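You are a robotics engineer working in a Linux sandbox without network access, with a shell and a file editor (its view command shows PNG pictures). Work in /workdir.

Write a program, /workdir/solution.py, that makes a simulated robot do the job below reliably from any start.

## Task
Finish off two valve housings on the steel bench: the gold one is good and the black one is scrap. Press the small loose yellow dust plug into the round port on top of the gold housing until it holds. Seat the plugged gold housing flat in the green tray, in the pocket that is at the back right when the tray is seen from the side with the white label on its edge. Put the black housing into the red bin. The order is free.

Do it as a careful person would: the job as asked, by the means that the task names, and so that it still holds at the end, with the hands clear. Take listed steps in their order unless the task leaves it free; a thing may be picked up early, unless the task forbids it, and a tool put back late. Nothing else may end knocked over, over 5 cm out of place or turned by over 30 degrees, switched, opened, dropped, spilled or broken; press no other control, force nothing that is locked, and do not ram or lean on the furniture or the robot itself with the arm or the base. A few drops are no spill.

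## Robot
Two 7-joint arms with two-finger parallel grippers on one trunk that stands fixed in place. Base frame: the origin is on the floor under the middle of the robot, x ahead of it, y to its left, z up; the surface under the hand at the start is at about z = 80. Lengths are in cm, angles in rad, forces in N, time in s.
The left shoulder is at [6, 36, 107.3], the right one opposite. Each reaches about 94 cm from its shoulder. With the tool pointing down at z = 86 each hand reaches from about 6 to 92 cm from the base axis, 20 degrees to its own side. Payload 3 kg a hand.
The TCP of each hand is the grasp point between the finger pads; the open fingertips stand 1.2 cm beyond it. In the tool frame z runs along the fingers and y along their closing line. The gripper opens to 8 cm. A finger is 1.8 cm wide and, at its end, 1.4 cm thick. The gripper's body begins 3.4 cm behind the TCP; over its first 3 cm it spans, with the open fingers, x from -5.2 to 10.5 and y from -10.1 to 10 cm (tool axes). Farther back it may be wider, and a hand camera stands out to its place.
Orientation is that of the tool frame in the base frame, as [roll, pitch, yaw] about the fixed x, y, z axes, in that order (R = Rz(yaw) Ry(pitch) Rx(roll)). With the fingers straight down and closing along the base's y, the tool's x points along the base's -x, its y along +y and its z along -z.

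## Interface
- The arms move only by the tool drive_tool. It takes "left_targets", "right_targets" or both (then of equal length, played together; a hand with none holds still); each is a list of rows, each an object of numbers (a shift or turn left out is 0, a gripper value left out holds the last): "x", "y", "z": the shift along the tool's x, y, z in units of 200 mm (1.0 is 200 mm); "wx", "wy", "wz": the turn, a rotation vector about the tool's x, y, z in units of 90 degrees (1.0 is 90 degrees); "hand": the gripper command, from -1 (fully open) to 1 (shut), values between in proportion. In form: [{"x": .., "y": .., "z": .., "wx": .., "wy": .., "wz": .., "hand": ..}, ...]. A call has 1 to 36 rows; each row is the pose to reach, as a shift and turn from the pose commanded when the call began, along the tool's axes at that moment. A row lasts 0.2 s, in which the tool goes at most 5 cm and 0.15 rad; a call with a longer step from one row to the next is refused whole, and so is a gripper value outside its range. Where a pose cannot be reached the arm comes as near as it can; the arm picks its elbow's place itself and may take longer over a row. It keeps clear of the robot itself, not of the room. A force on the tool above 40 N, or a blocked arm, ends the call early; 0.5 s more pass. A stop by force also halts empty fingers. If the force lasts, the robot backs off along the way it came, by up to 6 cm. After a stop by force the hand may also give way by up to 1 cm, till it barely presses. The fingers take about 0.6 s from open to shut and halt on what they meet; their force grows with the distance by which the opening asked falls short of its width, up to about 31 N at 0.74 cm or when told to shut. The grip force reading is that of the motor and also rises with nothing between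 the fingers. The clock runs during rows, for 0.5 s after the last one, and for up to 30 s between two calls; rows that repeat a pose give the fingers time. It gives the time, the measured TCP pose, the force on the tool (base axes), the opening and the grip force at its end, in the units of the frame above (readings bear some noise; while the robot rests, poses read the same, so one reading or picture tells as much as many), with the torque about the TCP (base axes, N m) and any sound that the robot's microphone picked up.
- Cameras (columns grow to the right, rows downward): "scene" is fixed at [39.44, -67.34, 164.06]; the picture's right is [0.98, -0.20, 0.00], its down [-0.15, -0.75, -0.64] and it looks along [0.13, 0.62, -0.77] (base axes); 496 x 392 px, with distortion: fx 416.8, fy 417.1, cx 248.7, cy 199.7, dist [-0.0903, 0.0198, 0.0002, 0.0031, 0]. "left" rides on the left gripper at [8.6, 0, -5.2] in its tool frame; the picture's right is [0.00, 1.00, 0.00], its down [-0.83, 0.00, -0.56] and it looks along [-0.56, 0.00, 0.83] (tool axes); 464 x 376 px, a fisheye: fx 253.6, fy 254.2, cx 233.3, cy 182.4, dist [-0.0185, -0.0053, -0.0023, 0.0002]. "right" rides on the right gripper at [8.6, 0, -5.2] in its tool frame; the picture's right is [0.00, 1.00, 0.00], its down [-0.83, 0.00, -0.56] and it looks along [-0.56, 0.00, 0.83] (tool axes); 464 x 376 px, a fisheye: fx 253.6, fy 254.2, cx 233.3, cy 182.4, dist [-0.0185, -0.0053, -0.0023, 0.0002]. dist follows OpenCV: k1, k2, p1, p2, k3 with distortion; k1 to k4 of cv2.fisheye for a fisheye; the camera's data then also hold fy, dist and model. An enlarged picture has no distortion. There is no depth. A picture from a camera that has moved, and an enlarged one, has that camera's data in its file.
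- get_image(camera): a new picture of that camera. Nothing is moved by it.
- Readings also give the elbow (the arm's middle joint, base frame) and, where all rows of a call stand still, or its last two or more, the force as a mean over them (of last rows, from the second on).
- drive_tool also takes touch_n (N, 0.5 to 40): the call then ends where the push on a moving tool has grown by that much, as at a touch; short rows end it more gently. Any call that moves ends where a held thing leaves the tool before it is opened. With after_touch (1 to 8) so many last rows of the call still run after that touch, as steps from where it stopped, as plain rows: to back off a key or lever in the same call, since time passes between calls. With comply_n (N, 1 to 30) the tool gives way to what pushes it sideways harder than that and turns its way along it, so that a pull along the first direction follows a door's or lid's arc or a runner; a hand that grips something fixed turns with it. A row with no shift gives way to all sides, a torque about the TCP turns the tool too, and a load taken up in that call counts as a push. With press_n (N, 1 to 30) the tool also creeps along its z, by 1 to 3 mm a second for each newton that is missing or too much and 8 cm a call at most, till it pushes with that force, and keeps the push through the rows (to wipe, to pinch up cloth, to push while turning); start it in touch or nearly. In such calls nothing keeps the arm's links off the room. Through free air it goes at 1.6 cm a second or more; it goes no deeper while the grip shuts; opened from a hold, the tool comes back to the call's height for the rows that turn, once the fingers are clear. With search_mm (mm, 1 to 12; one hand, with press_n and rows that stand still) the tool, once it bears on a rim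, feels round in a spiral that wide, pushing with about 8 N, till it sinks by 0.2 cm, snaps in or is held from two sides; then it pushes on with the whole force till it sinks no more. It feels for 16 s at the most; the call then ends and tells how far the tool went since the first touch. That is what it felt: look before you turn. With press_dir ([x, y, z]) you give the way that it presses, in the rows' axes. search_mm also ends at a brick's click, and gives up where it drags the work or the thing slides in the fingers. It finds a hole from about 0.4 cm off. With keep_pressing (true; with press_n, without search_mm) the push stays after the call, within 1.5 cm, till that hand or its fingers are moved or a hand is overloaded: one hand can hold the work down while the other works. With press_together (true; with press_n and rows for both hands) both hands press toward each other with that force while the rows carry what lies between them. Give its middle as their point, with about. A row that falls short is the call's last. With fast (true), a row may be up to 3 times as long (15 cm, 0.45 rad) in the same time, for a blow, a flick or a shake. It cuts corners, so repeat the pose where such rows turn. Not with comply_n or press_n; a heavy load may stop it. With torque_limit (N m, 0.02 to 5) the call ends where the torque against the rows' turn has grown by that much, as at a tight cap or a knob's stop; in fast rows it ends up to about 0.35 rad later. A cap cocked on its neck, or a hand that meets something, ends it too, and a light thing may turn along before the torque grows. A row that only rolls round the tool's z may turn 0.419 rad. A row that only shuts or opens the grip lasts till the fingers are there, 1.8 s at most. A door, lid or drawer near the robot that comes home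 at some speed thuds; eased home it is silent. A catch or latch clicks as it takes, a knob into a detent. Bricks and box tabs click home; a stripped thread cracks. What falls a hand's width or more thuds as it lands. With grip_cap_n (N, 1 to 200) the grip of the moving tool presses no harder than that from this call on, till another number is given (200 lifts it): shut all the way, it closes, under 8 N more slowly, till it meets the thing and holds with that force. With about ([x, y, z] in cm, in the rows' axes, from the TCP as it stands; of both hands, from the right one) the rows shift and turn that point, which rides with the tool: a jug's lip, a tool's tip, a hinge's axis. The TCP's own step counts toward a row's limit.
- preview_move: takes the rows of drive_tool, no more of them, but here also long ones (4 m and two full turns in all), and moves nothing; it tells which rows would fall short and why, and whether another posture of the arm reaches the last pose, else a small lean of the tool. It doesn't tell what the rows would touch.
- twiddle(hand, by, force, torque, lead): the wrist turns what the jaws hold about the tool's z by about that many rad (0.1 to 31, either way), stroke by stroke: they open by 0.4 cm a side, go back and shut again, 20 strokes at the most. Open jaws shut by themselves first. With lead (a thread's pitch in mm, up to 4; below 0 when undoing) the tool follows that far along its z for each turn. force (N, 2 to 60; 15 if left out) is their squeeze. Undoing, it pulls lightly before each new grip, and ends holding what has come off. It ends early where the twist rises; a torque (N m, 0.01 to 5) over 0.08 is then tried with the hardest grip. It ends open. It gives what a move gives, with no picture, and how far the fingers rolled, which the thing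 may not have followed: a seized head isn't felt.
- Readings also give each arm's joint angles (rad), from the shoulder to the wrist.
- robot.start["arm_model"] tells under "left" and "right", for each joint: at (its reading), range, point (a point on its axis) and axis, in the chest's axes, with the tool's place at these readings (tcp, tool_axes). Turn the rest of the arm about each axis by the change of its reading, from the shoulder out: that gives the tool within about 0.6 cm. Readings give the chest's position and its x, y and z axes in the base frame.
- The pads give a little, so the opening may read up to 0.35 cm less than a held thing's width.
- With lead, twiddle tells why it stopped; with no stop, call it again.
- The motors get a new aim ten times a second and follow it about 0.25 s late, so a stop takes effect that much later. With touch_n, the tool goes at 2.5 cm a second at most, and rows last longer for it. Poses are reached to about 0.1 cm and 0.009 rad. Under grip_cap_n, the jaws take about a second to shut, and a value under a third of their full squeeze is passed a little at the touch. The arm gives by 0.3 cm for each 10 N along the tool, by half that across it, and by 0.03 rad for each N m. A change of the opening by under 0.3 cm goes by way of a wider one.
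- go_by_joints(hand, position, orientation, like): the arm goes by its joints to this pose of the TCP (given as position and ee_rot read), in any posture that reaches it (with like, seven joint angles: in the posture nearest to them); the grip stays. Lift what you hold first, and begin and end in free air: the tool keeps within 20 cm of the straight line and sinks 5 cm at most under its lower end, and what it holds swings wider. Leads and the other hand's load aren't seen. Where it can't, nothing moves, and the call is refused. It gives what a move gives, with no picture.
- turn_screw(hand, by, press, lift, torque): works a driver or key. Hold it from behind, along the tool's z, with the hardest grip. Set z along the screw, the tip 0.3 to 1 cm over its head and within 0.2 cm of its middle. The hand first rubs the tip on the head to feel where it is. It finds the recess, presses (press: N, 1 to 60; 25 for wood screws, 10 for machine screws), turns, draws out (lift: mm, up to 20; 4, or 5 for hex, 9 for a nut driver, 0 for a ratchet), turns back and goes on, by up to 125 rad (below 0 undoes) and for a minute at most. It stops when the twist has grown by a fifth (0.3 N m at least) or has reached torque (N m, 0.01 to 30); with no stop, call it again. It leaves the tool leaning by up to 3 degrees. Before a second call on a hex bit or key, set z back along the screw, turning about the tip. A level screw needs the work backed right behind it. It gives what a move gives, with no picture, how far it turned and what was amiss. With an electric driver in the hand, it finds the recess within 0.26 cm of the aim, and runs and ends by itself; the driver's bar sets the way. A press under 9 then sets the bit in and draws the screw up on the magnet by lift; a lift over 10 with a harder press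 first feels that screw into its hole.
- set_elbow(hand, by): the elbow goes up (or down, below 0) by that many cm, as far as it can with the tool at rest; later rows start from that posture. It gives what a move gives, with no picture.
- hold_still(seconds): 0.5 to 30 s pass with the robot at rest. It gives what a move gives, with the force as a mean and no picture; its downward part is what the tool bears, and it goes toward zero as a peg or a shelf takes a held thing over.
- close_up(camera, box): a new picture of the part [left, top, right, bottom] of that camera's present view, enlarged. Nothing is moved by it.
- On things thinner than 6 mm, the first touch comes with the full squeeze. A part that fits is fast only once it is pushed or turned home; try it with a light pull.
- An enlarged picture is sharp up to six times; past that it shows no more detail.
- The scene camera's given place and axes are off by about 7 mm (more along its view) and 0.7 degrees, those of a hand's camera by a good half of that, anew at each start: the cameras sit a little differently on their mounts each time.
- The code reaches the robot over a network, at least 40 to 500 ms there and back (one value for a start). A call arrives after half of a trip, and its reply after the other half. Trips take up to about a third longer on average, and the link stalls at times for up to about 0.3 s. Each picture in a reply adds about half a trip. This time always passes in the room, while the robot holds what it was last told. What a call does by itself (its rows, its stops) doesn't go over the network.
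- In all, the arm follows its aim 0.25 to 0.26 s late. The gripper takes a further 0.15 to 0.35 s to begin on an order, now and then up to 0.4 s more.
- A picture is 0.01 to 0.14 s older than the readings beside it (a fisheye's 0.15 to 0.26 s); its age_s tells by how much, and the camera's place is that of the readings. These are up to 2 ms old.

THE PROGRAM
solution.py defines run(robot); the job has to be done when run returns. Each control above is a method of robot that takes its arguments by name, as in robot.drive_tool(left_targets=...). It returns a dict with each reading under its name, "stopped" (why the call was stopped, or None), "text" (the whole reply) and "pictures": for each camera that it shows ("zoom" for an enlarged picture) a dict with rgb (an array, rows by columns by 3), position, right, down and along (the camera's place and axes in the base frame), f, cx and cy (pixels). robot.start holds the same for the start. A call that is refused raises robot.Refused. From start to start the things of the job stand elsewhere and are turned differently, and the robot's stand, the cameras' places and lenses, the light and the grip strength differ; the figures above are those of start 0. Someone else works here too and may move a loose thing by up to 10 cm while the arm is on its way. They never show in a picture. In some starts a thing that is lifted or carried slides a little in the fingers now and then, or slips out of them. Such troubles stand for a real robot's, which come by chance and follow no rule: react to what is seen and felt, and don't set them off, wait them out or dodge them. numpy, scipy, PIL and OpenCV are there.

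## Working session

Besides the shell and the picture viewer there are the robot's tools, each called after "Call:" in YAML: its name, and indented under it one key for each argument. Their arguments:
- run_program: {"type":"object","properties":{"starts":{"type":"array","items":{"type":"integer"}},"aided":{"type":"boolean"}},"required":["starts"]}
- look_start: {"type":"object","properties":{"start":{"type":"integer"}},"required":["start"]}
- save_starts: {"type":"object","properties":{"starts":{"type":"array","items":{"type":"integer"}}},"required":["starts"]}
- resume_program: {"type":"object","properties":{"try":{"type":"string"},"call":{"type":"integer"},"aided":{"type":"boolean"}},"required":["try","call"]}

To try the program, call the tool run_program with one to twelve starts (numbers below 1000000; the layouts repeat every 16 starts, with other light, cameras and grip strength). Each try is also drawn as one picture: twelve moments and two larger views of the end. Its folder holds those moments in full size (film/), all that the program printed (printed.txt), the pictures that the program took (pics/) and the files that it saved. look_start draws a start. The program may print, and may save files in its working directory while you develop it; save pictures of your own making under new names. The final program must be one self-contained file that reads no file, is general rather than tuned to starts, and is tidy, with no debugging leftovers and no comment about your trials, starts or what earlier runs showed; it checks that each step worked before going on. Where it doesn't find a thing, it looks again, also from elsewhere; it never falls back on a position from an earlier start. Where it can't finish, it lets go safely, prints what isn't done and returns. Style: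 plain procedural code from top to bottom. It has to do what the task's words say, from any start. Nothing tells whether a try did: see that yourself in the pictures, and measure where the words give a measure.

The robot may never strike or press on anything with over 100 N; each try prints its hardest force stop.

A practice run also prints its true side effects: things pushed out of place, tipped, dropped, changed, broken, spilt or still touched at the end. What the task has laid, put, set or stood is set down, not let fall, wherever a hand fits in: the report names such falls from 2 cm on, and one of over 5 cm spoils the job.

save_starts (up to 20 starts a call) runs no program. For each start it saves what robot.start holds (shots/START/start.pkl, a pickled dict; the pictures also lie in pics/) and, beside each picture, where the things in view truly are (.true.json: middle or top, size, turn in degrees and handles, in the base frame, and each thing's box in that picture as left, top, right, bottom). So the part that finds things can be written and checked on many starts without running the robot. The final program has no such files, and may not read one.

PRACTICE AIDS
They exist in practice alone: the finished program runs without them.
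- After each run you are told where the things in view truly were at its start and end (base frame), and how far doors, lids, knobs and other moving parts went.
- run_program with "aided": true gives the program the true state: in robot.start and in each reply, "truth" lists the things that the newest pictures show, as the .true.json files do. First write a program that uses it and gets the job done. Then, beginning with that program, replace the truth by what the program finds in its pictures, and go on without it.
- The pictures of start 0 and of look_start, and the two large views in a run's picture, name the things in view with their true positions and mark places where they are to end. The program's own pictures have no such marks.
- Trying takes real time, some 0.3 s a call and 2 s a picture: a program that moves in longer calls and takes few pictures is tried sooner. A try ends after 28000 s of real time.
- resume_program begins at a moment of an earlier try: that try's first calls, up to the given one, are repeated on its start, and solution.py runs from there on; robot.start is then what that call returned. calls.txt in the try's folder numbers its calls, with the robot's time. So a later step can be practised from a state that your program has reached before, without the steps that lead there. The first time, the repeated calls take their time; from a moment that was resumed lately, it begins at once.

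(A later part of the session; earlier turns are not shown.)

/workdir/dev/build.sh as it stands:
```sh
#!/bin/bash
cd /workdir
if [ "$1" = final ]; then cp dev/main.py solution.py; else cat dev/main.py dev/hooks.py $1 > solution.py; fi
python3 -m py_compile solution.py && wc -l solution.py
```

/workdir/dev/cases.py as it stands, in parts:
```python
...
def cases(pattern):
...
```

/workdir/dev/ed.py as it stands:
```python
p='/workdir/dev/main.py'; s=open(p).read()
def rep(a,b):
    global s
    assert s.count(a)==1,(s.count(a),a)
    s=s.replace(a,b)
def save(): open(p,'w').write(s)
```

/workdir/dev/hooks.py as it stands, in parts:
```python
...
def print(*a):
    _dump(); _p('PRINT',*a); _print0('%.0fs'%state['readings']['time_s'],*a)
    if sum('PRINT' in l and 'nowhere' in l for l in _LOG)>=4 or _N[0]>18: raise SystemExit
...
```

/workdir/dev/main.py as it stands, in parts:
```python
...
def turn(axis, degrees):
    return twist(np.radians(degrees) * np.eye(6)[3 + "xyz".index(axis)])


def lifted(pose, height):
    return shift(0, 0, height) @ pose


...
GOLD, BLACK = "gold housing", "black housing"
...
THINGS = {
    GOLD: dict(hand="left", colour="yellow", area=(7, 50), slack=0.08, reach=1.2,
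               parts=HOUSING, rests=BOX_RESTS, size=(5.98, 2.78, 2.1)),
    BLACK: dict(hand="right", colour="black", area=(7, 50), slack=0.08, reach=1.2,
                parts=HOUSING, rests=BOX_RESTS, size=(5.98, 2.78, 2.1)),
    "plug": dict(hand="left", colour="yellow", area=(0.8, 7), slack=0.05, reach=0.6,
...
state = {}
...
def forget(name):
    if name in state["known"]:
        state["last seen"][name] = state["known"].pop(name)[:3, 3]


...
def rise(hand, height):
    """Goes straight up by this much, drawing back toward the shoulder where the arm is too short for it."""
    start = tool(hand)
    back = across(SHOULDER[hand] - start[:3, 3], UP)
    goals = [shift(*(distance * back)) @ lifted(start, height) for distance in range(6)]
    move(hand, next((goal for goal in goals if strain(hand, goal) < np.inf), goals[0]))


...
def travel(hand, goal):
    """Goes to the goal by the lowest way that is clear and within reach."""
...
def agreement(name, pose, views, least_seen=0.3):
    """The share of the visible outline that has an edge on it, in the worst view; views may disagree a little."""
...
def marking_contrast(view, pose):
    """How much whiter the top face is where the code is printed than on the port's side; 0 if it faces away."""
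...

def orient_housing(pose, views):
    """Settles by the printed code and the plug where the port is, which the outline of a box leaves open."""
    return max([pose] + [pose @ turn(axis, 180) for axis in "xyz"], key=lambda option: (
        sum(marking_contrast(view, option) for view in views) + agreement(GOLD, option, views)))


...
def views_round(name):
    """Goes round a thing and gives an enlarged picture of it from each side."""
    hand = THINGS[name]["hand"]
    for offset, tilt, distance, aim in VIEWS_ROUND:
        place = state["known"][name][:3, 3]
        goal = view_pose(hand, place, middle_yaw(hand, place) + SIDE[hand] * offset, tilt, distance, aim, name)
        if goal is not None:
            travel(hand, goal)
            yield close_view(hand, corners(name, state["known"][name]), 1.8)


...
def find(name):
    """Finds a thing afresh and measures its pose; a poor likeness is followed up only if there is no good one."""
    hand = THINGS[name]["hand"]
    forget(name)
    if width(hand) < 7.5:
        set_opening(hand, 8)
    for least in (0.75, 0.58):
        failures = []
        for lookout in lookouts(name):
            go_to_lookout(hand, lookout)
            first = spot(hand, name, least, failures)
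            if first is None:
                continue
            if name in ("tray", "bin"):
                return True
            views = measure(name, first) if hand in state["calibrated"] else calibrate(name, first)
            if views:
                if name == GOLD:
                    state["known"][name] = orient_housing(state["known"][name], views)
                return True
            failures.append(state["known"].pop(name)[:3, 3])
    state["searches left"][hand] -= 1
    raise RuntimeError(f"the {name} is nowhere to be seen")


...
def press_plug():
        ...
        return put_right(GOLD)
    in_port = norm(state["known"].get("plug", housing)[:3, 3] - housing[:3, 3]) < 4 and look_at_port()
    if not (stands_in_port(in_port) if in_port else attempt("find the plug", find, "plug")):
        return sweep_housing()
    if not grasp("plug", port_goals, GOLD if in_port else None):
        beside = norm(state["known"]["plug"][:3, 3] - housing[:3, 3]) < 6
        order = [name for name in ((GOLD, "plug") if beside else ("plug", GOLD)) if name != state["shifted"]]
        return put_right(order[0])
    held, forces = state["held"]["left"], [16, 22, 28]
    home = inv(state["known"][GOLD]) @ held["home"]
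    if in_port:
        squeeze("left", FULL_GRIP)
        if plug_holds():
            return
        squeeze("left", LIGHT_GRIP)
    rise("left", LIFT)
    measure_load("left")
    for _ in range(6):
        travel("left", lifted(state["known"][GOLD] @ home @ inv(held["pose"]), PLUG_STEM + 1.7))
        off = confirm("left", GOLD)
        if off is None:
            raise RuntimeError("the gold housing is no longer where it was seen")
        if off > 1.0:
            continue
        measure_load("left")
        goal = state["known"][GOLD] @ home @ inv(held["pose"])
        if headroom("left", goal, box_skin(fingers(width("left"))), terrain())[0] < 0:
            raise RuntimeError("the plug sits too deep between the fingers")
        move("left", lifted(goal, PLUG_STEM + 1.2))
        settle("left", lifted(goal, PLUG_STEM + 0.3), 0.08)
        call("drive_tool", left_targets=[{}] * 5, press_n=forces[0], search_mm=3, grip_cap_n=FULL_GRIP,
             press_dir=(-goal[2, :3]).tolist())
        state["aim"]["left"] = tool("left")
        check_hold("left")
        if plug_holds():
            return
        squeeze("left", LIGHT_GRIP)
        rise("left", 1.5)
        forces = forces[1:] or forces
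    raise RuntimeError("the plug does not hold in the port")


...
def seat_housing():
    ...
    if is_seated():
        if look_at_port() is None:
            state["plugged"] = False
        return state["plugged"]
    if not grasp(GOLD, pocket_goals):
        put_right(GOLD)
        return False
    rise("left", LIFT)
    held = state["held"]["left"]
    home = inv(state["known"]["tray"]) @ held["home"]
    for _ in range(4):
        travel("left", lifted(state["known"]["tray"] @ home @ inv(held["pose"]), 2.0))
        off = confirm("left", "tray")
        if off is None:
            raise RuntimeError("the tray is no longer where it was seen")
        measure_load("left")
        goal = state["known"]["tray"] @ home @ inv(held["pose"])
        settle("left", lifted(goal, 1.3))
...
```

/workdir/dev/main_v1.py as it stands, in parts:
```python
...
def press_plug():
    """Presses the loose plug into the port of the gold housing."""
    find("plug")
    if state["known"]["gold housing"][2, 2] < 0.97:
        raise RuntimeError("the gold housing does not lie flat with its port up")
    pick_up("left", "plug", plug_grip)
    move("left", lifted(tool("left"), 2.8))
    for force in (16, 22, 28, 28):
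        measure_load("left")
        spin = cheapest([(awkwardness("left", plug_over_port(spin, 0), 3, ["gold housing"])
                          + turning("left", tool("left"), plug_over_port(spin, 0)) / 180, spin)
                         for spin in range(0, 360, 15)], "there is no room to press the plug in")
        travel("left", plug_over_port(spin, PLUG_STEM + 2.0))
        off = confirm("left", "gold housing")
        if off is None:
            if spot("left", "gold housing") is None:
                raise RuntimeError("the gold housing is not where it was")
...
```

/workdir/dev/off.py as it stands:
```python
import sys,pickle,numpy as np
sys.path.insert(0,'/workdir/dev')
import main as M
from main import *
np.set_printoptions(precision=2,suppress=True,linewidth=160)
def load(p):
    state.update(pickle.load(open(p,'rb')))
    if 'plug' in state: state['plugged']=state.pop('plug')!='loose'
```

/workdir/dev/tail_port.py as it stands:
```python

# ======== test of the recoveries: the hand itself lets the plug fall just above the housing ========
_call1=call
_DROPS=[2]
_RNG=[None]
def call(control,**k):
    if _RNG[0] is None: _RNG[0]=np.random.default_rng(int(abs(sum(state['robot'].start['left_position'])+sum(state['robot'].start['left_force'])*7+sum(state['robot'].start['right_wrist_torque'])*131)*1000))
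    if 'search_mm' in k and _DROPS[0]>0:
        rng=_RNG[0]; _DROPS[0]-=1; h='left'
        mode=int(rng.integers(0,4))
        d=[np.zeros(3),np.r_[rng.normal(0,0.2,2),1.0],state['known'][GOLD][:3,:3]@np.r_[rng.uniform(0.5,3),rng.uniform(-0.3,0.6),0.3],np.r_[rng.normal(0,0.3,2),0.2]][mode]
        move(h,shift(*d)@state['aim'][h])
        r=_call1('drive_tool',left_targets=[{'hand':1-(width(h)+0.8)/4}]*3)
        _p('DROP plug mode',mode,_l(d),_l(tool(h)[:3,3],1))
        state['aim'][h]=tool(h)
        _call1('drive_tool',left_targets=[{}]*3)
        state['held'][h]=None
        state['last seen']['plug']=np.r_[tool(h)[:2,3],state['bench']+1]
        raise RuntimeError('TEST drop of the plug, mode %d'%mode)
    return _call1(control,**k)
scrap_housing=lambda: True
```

```bash
cd /workdir/dev; cat > e2.py <<'EOF'
from ed import *
import ed
rep('''def orient_housing(pose, views):
    """Settles by the printed code and the plug where the port is, which the outline of a box leaves open."""
    return max([pose] + [pose @ turn(axis, 180) for axis in "xyz"], key=lambda option: (
        sum(marking_contrast(view, option) for view in views) + agreement(GOLD, option, views)))
''','''def orient_housing(pose, views, before):
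    """Settles by the printed code and the plug where the port is, which the outline of a box leaves open.

    Where the code is covered, a housing that has not moved keeps the pose that it had before.
    """
    def evidence(option):
        unmoved = before is not None and np.abs(option - before).max() < 0.6
        return sum(marking_contrast(view, option) + 0.14 * unmoved for view in views) + agreement(GOLD, option, views)

    return max([pose] + [pose @ turn(axis, 180) for axis in "xyz"], key=evidence)
''')
rep('''    hand = THINGS[name]["hand"]
    forget(name)
    if width''','''    hand, before = THINGS[name]["hand"], state["known"].get(name)
    forget(name)
    if width''')
rep('''orient_housing(state["known"][name], views)''','''orient_housing(state["known"][name], views, before)''')
rep('''    held, forces = state["held"]["left"], [16, 22, 28]
''','''    held = state["held"]["left"]
''')
rep('''    for _ in range(6):
        travel("left", lifted(state["known"][GOLD] @ home''','''    for force in (16, 22, 28, 28):
        travel("left", lifted(state["known"][GOLD] @ home''')
rep("press_n=forces[0]","press_n=force")
rep('''        rise("left", 1.5)
        forces = forces[1:] or forces
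''','''        rise("left", 1.5)
        held["origin"] = state["known"][GOLD] @ home     # if it is let go, it stands in the port for a better grip
''')
save()
EOF
python3 e2.py; python3 - <<'EOF'
import sys,pickle,cv2,glob
sys.path.insert(0,'/workdir/dev')
from off import *
# marking contrast statistics on 'measure gold' cases
for d in sorted(glob.glob('/workdir/runs/029_*')):
    for c in pickle.load(open(d+'/cases.pkl','rb')):
        if c['who']=='measure' and c['name']==GOLD and c['result'][1]>0.7:
            state.update(c['state'])
            vs=[]
            for v in c['views']:
                v=dict(v,tints={}); v['rgb']=cv2.imdecode(v['rgb'],1).astype(np.float32)/state['white'][v['hand']]; vs.append(v)
            p=c['result'][0]
            print(d[-7:],c['n'],[[round(float(marking_contrast(v,o)),2) for v in vs] for o in [p]+[p@turn(a,180) for a in 'z']], state['plugged'])
EOF
```

```text
start48 19 [[-0.73, -0.52], [0.57, 0.36]] False
start48 30 [[-0.7, -0.51], [0.54, 0.35]] False
start48 44 [[0.56, 0.39], [-0.72, -0.55]] True
start48 51 [[0.67, 0.52], [-0.83, -0.68]] True
start49 19 [[0.73, 0.49], [-0.89, -0.65]] False
start49 30 [[0.47, 0.41], [-0.63, -0.57]] False
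start49 37 [[0.42, 0.4], [-0.58, -0.56]] False
start49 44 [[0.42, 0.4], [-0.58, -0.56]] False
start49 52 [[0.42, 0.4], [-0.58, -0.56]] False
start49 60 [[0.41, 0.4], [-0.57, -0.56]] False
start49 67 [[-0.55, -0.64], [0.39, 0.48]] False
start49 74 [[-0.54, -0.63], [0.38, 0.47]] False
start49 98 [[0.49, 0.61], [-0.65, -0.77]] True
start49 103 [[0.51, 0.62], [-0.67, -0.78]] True
start49 112 [[0.64, 0.48], [-0.8, -0.64]] True
start50 19 [[-0.52, -0.79], [0.36, 0.63]] False
start50 30 [[-0.53, -0.74], [0.37, 0.58]] False
start50 44 [[0.39, 0.6], [-0.55, -0.76]] True
start50 51 [[0.76, 0.72], [-0.92, -0.88]] True
start52 24 [[0.54, 0.5], [-0.7, -0.66]] False
start52 35 [[0.05, -0.33], [-0.21, 0.17]] False
start52 42 [[0.0, -0.27], [0.0, 0.11]] False
start52 47 [[0.33, 0.36], [-0.49, -0.52]] False
start52 59 [[0.36, 0.51], [-0.52, -0.67]] True
start52 68 [[0.44, 0.37], [-0.6, -0.53]] True
start55 21 [[0.37, 0.4], [-0.53, -0.56]] False
start55 33 [[0.32, 0.4], [-0.48, -0.56]] False
start55 52 [[0.28, 0.47], [-0.44, -0.63]] True
start55 57 [[0.28, 0.49], [-0.44, -0.65]] True
start55 64 [[0.59, 0.53], [-0.75, -0.69]] True
start56 22 [[-0.56, -0.71], [0.4, 0.55]] False
start56 34 [[-0.57, -0.64], [0.41, 0.48]] False
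start56 49 [[0.39, 0.53], [-0.55, -0.69]] True
start56 56 [[0.61, 0.45], [-0.77, -0.61]] True
start57 19 [[0.32, 0.24], [-0.48, -0.4]] False
start57 26 [[0.37, 0.21], [-0.53, -0.37]] False
start57 36 [[0.39, 0.18], [-0.55, -0.34]] False
start57 43 [[0.34, 0.22], [-0.5, -0.38]] False
start57 57 [[0.36, 0.33], [-0.52, -0.49]] True
start57 64 [[0.74, 0.39], [-0.9, -0.55]] True
start58 19 [[0.34, 0.32], [-0.5, -0.48]] False
start58 30 [[0.11, 0.25], [-0.27, -0.41]] False
start58 39 [[0.32, 0.28], [-0.48, -0.44]] True
start58 46 [[0.55, 0.36], [-0.71, -0.52]] True
```

```bash
cd /workdir/dev; sed -i 's/+ 0.14 \* unmoved for view in views) + agreement(GOLD, option, views)/+ 0.2 * unmoved for view in views) + agreement(GOLD, option, views)/' main.py; sed -i 's/mode=int(rng.integers(0,4))/mode=2/; s/rng.uniform(0.5,3),rng.uniform(-0.3,0.6),0.3/rng.uniform(0.7,3),rng.uniform(-0.1,0.5),rng.uniform(0,1.2)/' tail_port.py; ./build.sh dev/tail_port.py
```

```text
1630 solution.py
```

Call:
run_program:
  starts: [51,53,54,59,60,61,62,63]
  aided: true

```text
start 51: the program ran to its end; ended at 762 s after 407 calls; force stops 0; side effects: none; picture: runs/030_start51/film.png
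truly, at the start (base frame, cm): valve housing middle [62.7, -7.0, 81.1], turned -19.0 degrees; green tray fourth pocket top [84.6, 0.2, 80.8], turned -92.0 degrees; valve housing middle [54.1, -11.5, 81.1], turned 70.0 degrees; reject bin top [58.8, -40.9, 80.4], turned -8.0 degrees; reject bin middle [58.8, -40.9, 86.2], turned -8.0 degrees; dust plug middle [59.0, 13.0, 81.0], turned -90.0 degrees
truly, at the end (base frame, cm): valve housing middle [84.4, 0.3, 81.9], turned -92.0 degrees; green tray fourth pocket top [84.6, 0.2, 80.8], turned -92.0 degrees; valve housing middle [54.1, -11.5, 81.1], turned 70.0 degrees; reject bin top [58.8, -40.9, 80.4], turned -8.0 degrees; reject bin middle [58.8, -40.9, 86.2], turned -8.0 degrees; cell lamp switch middle [79.5, 43.2, 86.7], turned to 90.0 degrees (shut 0.0, open 90.0)
truly, parts that move: cell lamp switch turns from 0 (shut) to 90 (open) degrees: 90 at the start, 90 to 90 on the way, 90 at the end; test button slides from 0 (shut) to 4 (open) mm: -0 at the start, -0 to -0 on the way, -0 at the end; start button slides from 0 (shut) to 4 (open) mm: -0 at the start, -0 to -0 on the way, -0 at the end; reset button slides from 0 (shut) to 4 (open) mm: -0 at the start, -0 to -0 on the way, -0 at the end; tools drawer slides from 0 (shut) to 400 (open) mm: 0 at the start, 0 to 0 on the way, 0 at the end; gauge plunger slides from 0 (shut) to 29 (open) mm: -0 at the start, -0 to -0 on the way, -0 at the end
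76s Could not press the plug into the gold housing this time: TEST drop of the plug, mode 2
175s Could not press the plug into the gold housing this time: TEST drop of the plug, mode 2
335s Could not find the plug this time: the plug is nowhere to be seen
488s Could not press the plug into the gold housing this time: the plug sits too deep between the fingers
498s Could not set the load back this time: the plug slipped out of the fingers
762s The job is done.

start 53: the program ran to its end; ended at 338 s after 207 calls; force stops 0; side effects: none; picture: runs/030_start53/film.png
truly, at the start (base frame, cm): valve housing middle [61.6, 7.9, 81.1], turned 170.0 degrees; green tray fourth pocket top [84.6, 5.2, 80.8], turned -92.0 degrees; valve housing middle [49.6, 0.8, 81.1], turned 129.0 degrees; reject bin top [56.9, -28.3, 80.4], turned -164.0 degrees; dust plug middle [59.0, 18.0, 81.0], turned -90.0 degrees; reject bin middle [56.9, -28.3, 86.2], turned -164.0 degrees; code reader middle [82.4, -19.9, 88.3], turned -160.0 degrees; valve housing middle [77.5, 27.2, 81.9], turned -88.0 degrees; valve housing middle [77.3, 36.6, 81.9], turned -88.0 degrees
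truly, at the end (base frame, cm): valve housing middle [84.7, 5.1, 81.9], turned 88.0 degrees; green tray fourth pocket top [84.6, 5.2, 80.8], turned -92.0 degrees; valve housing middle [49.6, 0.8, 81.1], turned 129.0 degrees; reject bin top [56.9, -28.3, 80.4], turned -164.0 degrees; reject bin middle [56.9, -28.3, 86.2], turned -164.0 degrees
truly, parts that move: cell lamp switch turns from 0 (shut) to 90 (open) degrees: 90 at the start, 90 to 90 on the way, 90 at the end; test button slides from 0 (shut) to 4 (open) mm: -0 at the start, -0 to -0 on the way, -0 at the end; start button slides from 0 (shut) to 4 (open) mm: -0 at the start, -0 to -0 on the way, -0 at the end; reset button slides from 0 (shut) to 4 (open) mm: -0 at the start, -0 to -0 on the way, -0 at the end; gauge plunger slides from 0 (shut) to 29 (open) mm: -0 at the start, -0 to -0 on the way, -0 at the end
71s Could not press the plug into the gold housing this time: TEST drop of the plug, mode 2
160s Could not press the plug into the gold housing this time: TEST drop of the plug, mode 2
338s The job is done.

start 54: the program ran to its end; ended at 1538 s after 708 calls; force stops 0; side effects: none; picture: runs/030_start54/film.png
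truly, at the start (base frame, cm): valve housing middle [59.5, 2.4, 81.1], turned 107.0 degrees; green tray fourth pocket top [74.6, 10.2, 80.8], turned -92.0 degrees; valve housing middle [39.8, -2.1, 81.1], turned 43.0 degrees; reject bin top [54.0, -23.3, 80.4], turned 2.0 degrees; reject bin middle [54.0, -23.3, 86.2], turned 2.0 degrees; code reader middle [72.4, -14.9, 88.3], turned -160.0 degrees; dust plug middle [49.0, 23.0, 81.0], turned -90.0 degrees; route card middle [69.0, -32.0, 80.1], turned -87.0 degrees; sponge middle [71.0, -4.0, 81.6]; valve housing middle [67.5, 32.2, 81.9], turned -89.0 degrees
truly, at the end (base frame, cm): valve housing middle [74.7, 10.2, 81.9], turned 88.0 degrees; green tray fourth pocket top [74.6, 10.2, 80.8], turned -92.0 degrees; valve housing middle [39.8, -2.1, 81.1], turned 43.0 degrees; reject bin top [54.0, -23.3, 80.4], turned 2.0 degrees; reject bin middle [54.0, -23.3, 86.2], turned 2.0 degrees; cell lamp switch middle [69.5, 53.2, 86.7], turned to 90.0 degrees (shut 0.0, open 90.0); valve housing middle [67.3, 41.6, 81.9], turned -89.0 degrees; valve housing middle [67.5, 32.2, 81.9], turned -89.0 degrees; start button middle [69.5, 58.2, 86.2], slid to -0.0 (shut 0.0, open 0.4); part tray middle [71.0, 37.0, 80.8], turned -89.0 degrees; ink pad middle [73.0, -47.0, 80.8], turned -93.0 degrees; route card middle [69.0, -32.0, 80.1], turned -87.0 degrees; reset button middle [69.5, 62.8, 86.2], slid to -0.0 (shut 0.0, open 0.4)
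truly, parts that move: cell lamp switch turns from 0 (shut) to 90 (open) degrees: 90 at the start, 90 to 90 on the way, 90 at the end; start button slides from 0 (shut) to 4 (open) mm: -0 at the start, -0 to -0 on the way, -0 at the end; reset button slides from 0 (shut) to 4 (open) mm: -0 at the start, -0 to -0 on the way, -0 at the end; test button slides from 0 (shut) to 4 (open) mm: -0 at the start, -0 to -0 on the way, -0 at the end; gauge plunger slides from 0 (shut) to 29 (open) mm: -0 at the start, -0 to -0 on the way, -0 at the end; tester clamp turns from 0 (shut) to 100 (open) degrees: 100 at the start, 100 to 100 on the way, 100 at the end; parts scale tare button slides from 0 (shut) to 2 (open) mm: -0 at the start, -0 to -0 on the way, -0 at the end
79s Could not press the plug into the gold housing this time: TEST drop of the plug, mode 2
379s Could not find the plug this time: the plug is nowhere to be seen
591s Could not press the plug into the gold housing this time: the plug is not where it was in the fingers
670s Could not press the plug into the gold housing this time: TEST drop of the plug, mode 2
963s Could not find the plug this time: the plug is nowhere to be seen
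1229s Could not press the plug into the gold housing this time: the gold housing is no longer where it was seen
1538s The job is done.

start 59: the program ran to its end; ended at 344 s after 221 calls; force stops 0; side effects: none; picture: runs/030_start59/film.png
truly, at the start (base frame, cm): valve housing middle [58.8, 11.6, 81.1], turned -164.0 degrees; green tray fourth pocket top [79.6, 10.2, 80.8], turned -92.0 degrees; valve housing middle [61.2, 0.9, 81.1], turned -70.0 degrees; reject bin top [52.7, -33.2, 80.4], turned 100.0 degrees; dust plug middle [54.0, 23.0, 81.0], turned -90.0 degrees; reject bin middle [52.7, -33.2, 86.2], turned 100.0 degrees; code reader middle [77.4, -14.9, 88.3], turned -160.0 degrees; valve housing middle [72.5, 32.2, 81.9], turned -89.0 degrees; valve housing middle [72.3, 41.6, 81.9], turned -89.0 degrees; dust plug middle [79.8, 20.9, 83.5], turned -92.0 degrees
truly, at the end (base frame, cm): valve housing middle [79.7, 10.0, 81.9], turned 89.0 degrees; green tray fourth pocket top [79.6, 10.2, 80.8], turned -92.0 degrees; valve housing middle [61.2, 0.9, 81.1], turned -70.0 degrees; reject bin top [52.7, -33.2, 80.4], turned 100.0 degrees; reject bin middle [52.7, -33.2, 86.2], turned 100.0 degrees; cell lamp switch middle [74.5, 53.2, 86.7], turned to 90.0 degrees (shut 0.0, open 90.0); valve housing middle [72.3, 41.6, 81.9], turned -89.0 degrees; valve housing middle [72.5, 32.2, 81.9], turned -89.0 degrees
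truly, parts that move: cell lamp switch turns from 0 (shut) to 90 (open) degrees: 90 at the start, 90 to 90 on the way, 90 at the end; test button slides from 0 (shut) to 4 (open) mm: -0 at the start, -0 to -0 on the way, -0 at the end; start button slides from 0 (shut) to 4 (open) mm: -0 at the start, -0 to -0 on the way, -0 at the end; reset button slides from 0 (shut) to 4 (open) mm: -0 at the start, -0 to -0 on the way, -0 at the end; gauge plunger slides from 0 (shut) to 29 (open) mm: -0 at the start, -0 to -0 on the way, -0 at the end; tester clamp turns from 0 (shut) to 100 (open) degrees: 100 at the start, 100 to 100 on the way, 100 at the end
70s Could not press the plug into the gold housing this time: TEST drop of the plug, mode 2
149s Could not press the plug into the gold housing this time: TEST drop of the plug, mode 2
263s Could not seat the gold housing in the tray this time: the gold housing slipped out of the fingers
344s The job is done.

start 60: the program ran to its end; ended at 1198 s after 686 calls; force stops 6, the hardest at 40 N; side effects: none; picture: runs/030_start60/film.png
truly, at the start (base frame, cm): valve housing middle [51.9, 6.3, 81.1], turned 108.0 degrees; green tray fourth pocket top [79.6, 5.2, 80.8], turned -92.0 degrees; valve housing middle [58.2, 1.7, 81.1], turned -67.0 degrees; reject bin top [59.4, -45.8, 80.4], turned 9.0 degrees; code reader middle [77.4, -19.9, 88.3], turned -160.0 degrees; reject bin middle [59.4, -45.8, 86.2], turned 9.0 degrees; dust plug middle [54.0, 18.0, 81.0], turned -90.0 degrees; route card middle [74.0, -37.0, 80.1], turned -87.0 degrees
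truly, at the end (base frame, cm): valve housing middle [57.5, -16.6, 81.1], turned 180.0 degrees; green tray fourth pocket top [79.6, 5.2, 80.8], turned -92.0 degrees; valve housing middle [58.7, -5.1, 81.1], turned -67.0 degrees; reject bin top [59.4, -45.8, 80.4], turned 9.0 degrees; reject bin middle [59.4, -45.8, 86.2], turned 9.0 degrees; cell lamp switch middle [74.5, 48.2, 86.7], turned to 90.0 degrees (shut 0.0, open 90.0); valve housing middle [72.3, 36.6, 81.9], turned -89.0 degrees; start button middle [74.5, 53.2, 86.2], slid to -0.0 (shut 0.0, open 0.4); dust plug middle [61.3, -20.8, 80.7], turned -116.0 degrees; reset button middle [74.5, 57.8, 86.2], slid to -0.0 (shut 0.0, open 0.4)
truly, parts that move: cell lamp switch turns from 0 (shut) to 90 (open) degrees: 90 at the start, 90 to 90 on the way, 90 at the end; start button slides from 0 (shut) to 4 (open) mm: -0 at the start, -0 to -0 on the way, -0 at the end; reset button slides from 0 (shut) to 4 (open) mm: -0 at the start, -0 to -0 on the way, -0 at the end; test button slides from 0 (shut) to 4 (open) mm: -0 at the start, -0 to -0 on the way, -0 at the end; gauge plunger slides from 0 (shut) to 29 (open) mm: -0 at the start, -0 to -0 on the way, -0 at the end; tools drawer slides from 0 (shut) to 400 (open) mm: 0 at the start, 0 to 0 on the way, 0 at the end; ultrasonic bath timer knob turns from 0 (shut) to 270 (open) degrees: 0 at the start, 0 to 0 on the way, 0 at the end
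70s Could not press the plug into the gold housing this time: TEST drop of the plug, mode 2
283s Could not find the plug this time: the plug is nowhere to be seen
863s Could not press the plug into the gold housing this time: the gold housing slipped out of the fingers
1018s Could not press the plug into the gold housing this time: the plug is not where it was in the fingers
1075s Could not press the plug into the gold housing this time: the plug slipped out of the fingers
1187s Could not press the plug into the gold housing this time: TEST drop of the plug, mode 2
1198s Not done: press the plug into the gold housing; seat the gold housing in the tray

start 61: the program ran to its end; ended at 1128 s after 505 calls; force stops 0; side effects: none; picture: runs/030_start61/film.png
truly, at the start (base frame, cm): valve housing middle [69.9, 1.4, 81.1], turned 72.0 degrees; green tray fourth pocket top [84.6, 5.2, 80.8], turned -92.0 degrees; valve housing middle [63.4, -6.8, 81.1], turned 71.0 degrees; reject bin top [54.6, -25.7, 80.4], turned -174.0 degrees; reject bin middle [54.6, -25.7, 86.2], turned -174.0 degrees; dust plug middle [59.0, 18.0, 81.0], turned -90.0 degrees; valve housing middle [77.5, 27.2, 81.9], turned -89.0 degrees; dust plug middle [84.8, 15.9, 83.5], turned -92.0 degrees; code reader middle [82.4, -19.9, 88.3], turned -160.0 degrees
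truly, at the end (base frame, cm): valve housing middle [84.7, 5.1, 81.9], turned 88.0 degrees; green tray fourth pocket top [84.6, 5.2, 80.8], turned -92.0 degrees; valve housing middle [63.4, -6.8, 81.1], turned 71.0 degrees; reject bin top [54.6, -25.7, 80.4], turned -174.0 degrees; reject bin middle [54.6, -25.7, 86.2], turned -174.0 degrees
truly, parts that move: test button slides from 0 (shut) to 4 (open) mm: -0 at the start, -0 to -0 on the way, -0 at the end; gauge plunger slides from 0 (shut) to 29 (open) mm: -0 at the start, -0 to -0 on the way, -0 at the end; cell lamp switch turns from 0 (shut) to 90 (open) degrees: 90 at the start, 90 to 90 on the way, 90 at the end; start button slides from 0 (shut) to 4 (open) mm: -0 at the start, -0 to -0 on the way, -0 at the end; reset button slides from 0 (shut) to 4 (open) mm: -0 at the start, -0 to -0 on the way, -0 at the end
87s Could not press the plug into the gold housing this time: TEST drop of the plug, mode 2
372s Could not find the plug this time: the plug is nowhere to be seen
602s Could not press the plug into the gold housing this time: TEST drop of the plug, mode 2
808s Could not find the plug this time: the plug is nowhere to be seen
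1127s The job is done.

start 62: the program ran to its end; ended at 475 s after 282 calls; force stops 0; side effects: none; picture: runs/030_start62/film.png
truly, at the start (base frame, cm): valve housing middle [50.8, 4.3, 81.1], turned 19.0 degrees; green tray fourth pocket top [79.6, 10.2, 80.8], turned -92.0 degrees; valve housing middle [60.0, -2.7, 81.1], turned -159.0 degrees; reject bin top [52.4, -26.2, 80.4], turned -119.0 degrees; reject bin middle [52.4, -26.2, 86.2], turned -119.0 degrees; code reader middle [77.4, -14.9, 88.3], turned -160.0 degrees; route card middle [74.0, -32.0, 80.1], turned -87.0 degrees; sponge middle [76.0, -4.0, 81.6]; dust plug middle [54.0, 23.0, 81.0], turned -90.0 degrees
truly, at the end (base frame, cm): valve housing middle [79.7, 10.0, 81.9], turned 89.0 degrees; green tray fourth pocket top [79.6, 10.2, 80.8], turned -92.0 degrees; valve housing middle [60.0, -2.7, 81.1], turned -159.0 degrees; reject bin top [52.4, -26.2, 80.4], turned -119.0 degrees; reject bin middle [52.4, -26.2, 86.2], turned -119.0 degrees; cell lamp switch middle [74.5, 53.2, 86.7], turned to 90.0 degrees (shut 0.0, open 90.0); valve housing middle [72.3, 41.6, 81.9], turned -89.0 degrees; valve housing middle [72.5, 32.2, 81.9], turned -89.0 degrees
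truly, parts that move: cell lamp switch turns from 0 (shut) to 90 (open) degrees: 90 at the start, 90 to 90 on the way, 90 at the end; start button slides from 0 (shut) to 4 (open) mm: -0 at the start, -0 to -0 on the way, -0 at the end; reset button slides from 0 (shut) to 4 (open) mm: -0 at the start, -0 to -0 on the way, -0 at the end; tools drawer slides from 0 (shut) to 400 (open) mm: 0 at the start, 0 to 0 on the way, 0 at the end; gauge plunger slides from 0 (shut) to 29 (open) mm: -0 at the start, -0 to -0 on the way, -0 at the end; test button slides from 0 (shut) to 4 (open) mm: -0 at the start, -0 to -0 on the way, -0 at the end; tester clamp turns from 0 (shut) to 100 (open) degrees: 100 at the start, 100 to 100 on the way, 100 at the end
61s Could not press the plug into the gold housing this time: the plug slipped out of the fingers
199s Could not press the plug into the gold housing this time: TEST drop of the plug, mode 2
290s Could not press the plug into the gold housing this time: TEST drop of the plug, mode 2
475s The job is done.

start 63: the program ran to its end; ended at 692 s after 398 calls; force stops 0; side effects: none; picture: runs/030_start63/film.png
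truly, at the start (base frame, cm): valve housing middle [47.0, 1.1, 81.1], turned 14.0 degrees; green tray fourth pocket top [74.6, 5.2, 80.8], turned -92.0 degrees; valve housing middle [39.8, -9.2, 81.1], turned 109.0 degrees; reject bin top [48.3, -22.0, 80.4], turned 90.0 degrees; reject bin middle [48.3, -22.0, 86.2], turned 90.0 degrees; valve housing middle [67.5, 27.2, 81.9], turned -88.0 degrees; dust plug middle [74.8, 15.9, 83.5], turned -92.0 degrees; code reader middle [72.4, -19.9, 88.3], turned -160.0 degrees; dust plug middle [49.0, 18.0, 81.0], turned -90.0 degrees; valve housing middle [74.7, 27.4, 81.9], turned -88.0 degrees; valve housing middle [67.3, 36.6, 81.9], turned -88.0 degrees; part tray middle [71.0, 32.0, 80.8], turned -88.0 degrees; valve housing middle [75.0, 14.6, 81.9], turned -92.0 degrees; part tray middle [71.2, 10.0, 80.8], turned -92.0 degrees; cell lamp switch middle [69.5, 48.2, 86.7], turned to 90.0 degrees (shut 0.0, open 90.0); sponge middle [71.0, -9.0, 81.6]
truly, at the end (base frame, cm): valve housing middle [74.7, 5.3, 81.9], turned -92.0 degrees; green tray fourth pocket top [74.6, 5.2, 80.8], turned -92.0 degrees; valve housing middle [39.8, -9.2, 81.1], turned 109.0 degrees; reject bin top [48.3, -22.0, 80.4], turned 90.0 degrees; cell lamp switch middle [69.5, 48.2, 86.7], turned to 90.0 degrees (shut 0.0, open 90.0); reject bin middle [48.3, -22.0, 86.2], turned 90.0 degrees; start button middle [69.5, 53.2, 86.2], slid to -0.0 (shut 0.0, open 0.4); valve housing middle [67.3, 36.6, 81.9], turned -88.0 degrees; reset button middle [69.5, 57.8, 86.2], slid to -0.0 (shut 0.0, open 0.4); valve housing middle [67.5, 27.2, 81.9], turned -88.0 degrees; route card middle [69.0, -37.0, 80.1], turned -87.0 degrees; part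 tray middle [71.0, 32.0, 80.8], turned -88.0 degrees; shuttle switch middle [69.5, 63.2, 86.7], turned to 0.0 degrees (shut 0.0, open 90.0); ink pad middle [73.0, -52.0, 80.8], turned -93.0 degrees; code reader middle [72.4, -19.9, 88.3], turned -160.0 degrees
truly, parts that move: cell lamp switch turns from 0 (shut) to 90 (open) degrees: 90 at the start, 90 to 90 on the way, 90 at the end; start button slides from 0 (shut) to 4 (open) mm: -0 at the start, -0 to -0 on the way, -0 at the end; reset button slides from 0 (shut) to 4 (open) mm: -0 at the start, -0 to -0 on the way, -0 at the end; shuttle switch turns from 0 (shut) to 90 (open) degrees: 0 at the start, 0 to 0 on the way, 0 at the end; gauge plunger slides from 0 (shut) to 29 (open) mm: -0 at the start, -0 to -0 on the way, -0 at the end; test button slides from 0 (shut) to 4 (open) mm: -0 at the start, -0 to -0 on the way, -0 at the end; tester clamp turns from 0 (shut) to 100 (open) degrees: 100 at the start, 100 to 100 on the way, 100 at the end; parts scale tare button slides from 0 (shut) to 2 (open) mm: -0 at the start, -0 to -0 on the way, -0 at the end
73s Could not press the plug into the gold housing this time: TEST drop of the plug, mode 2
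200s Could not press the plug into the gold housing this time: TEST drop of the plug, mode 2
456s Could not find the plug this time: the plug is nowhere to be seen
692s The job is done.
```

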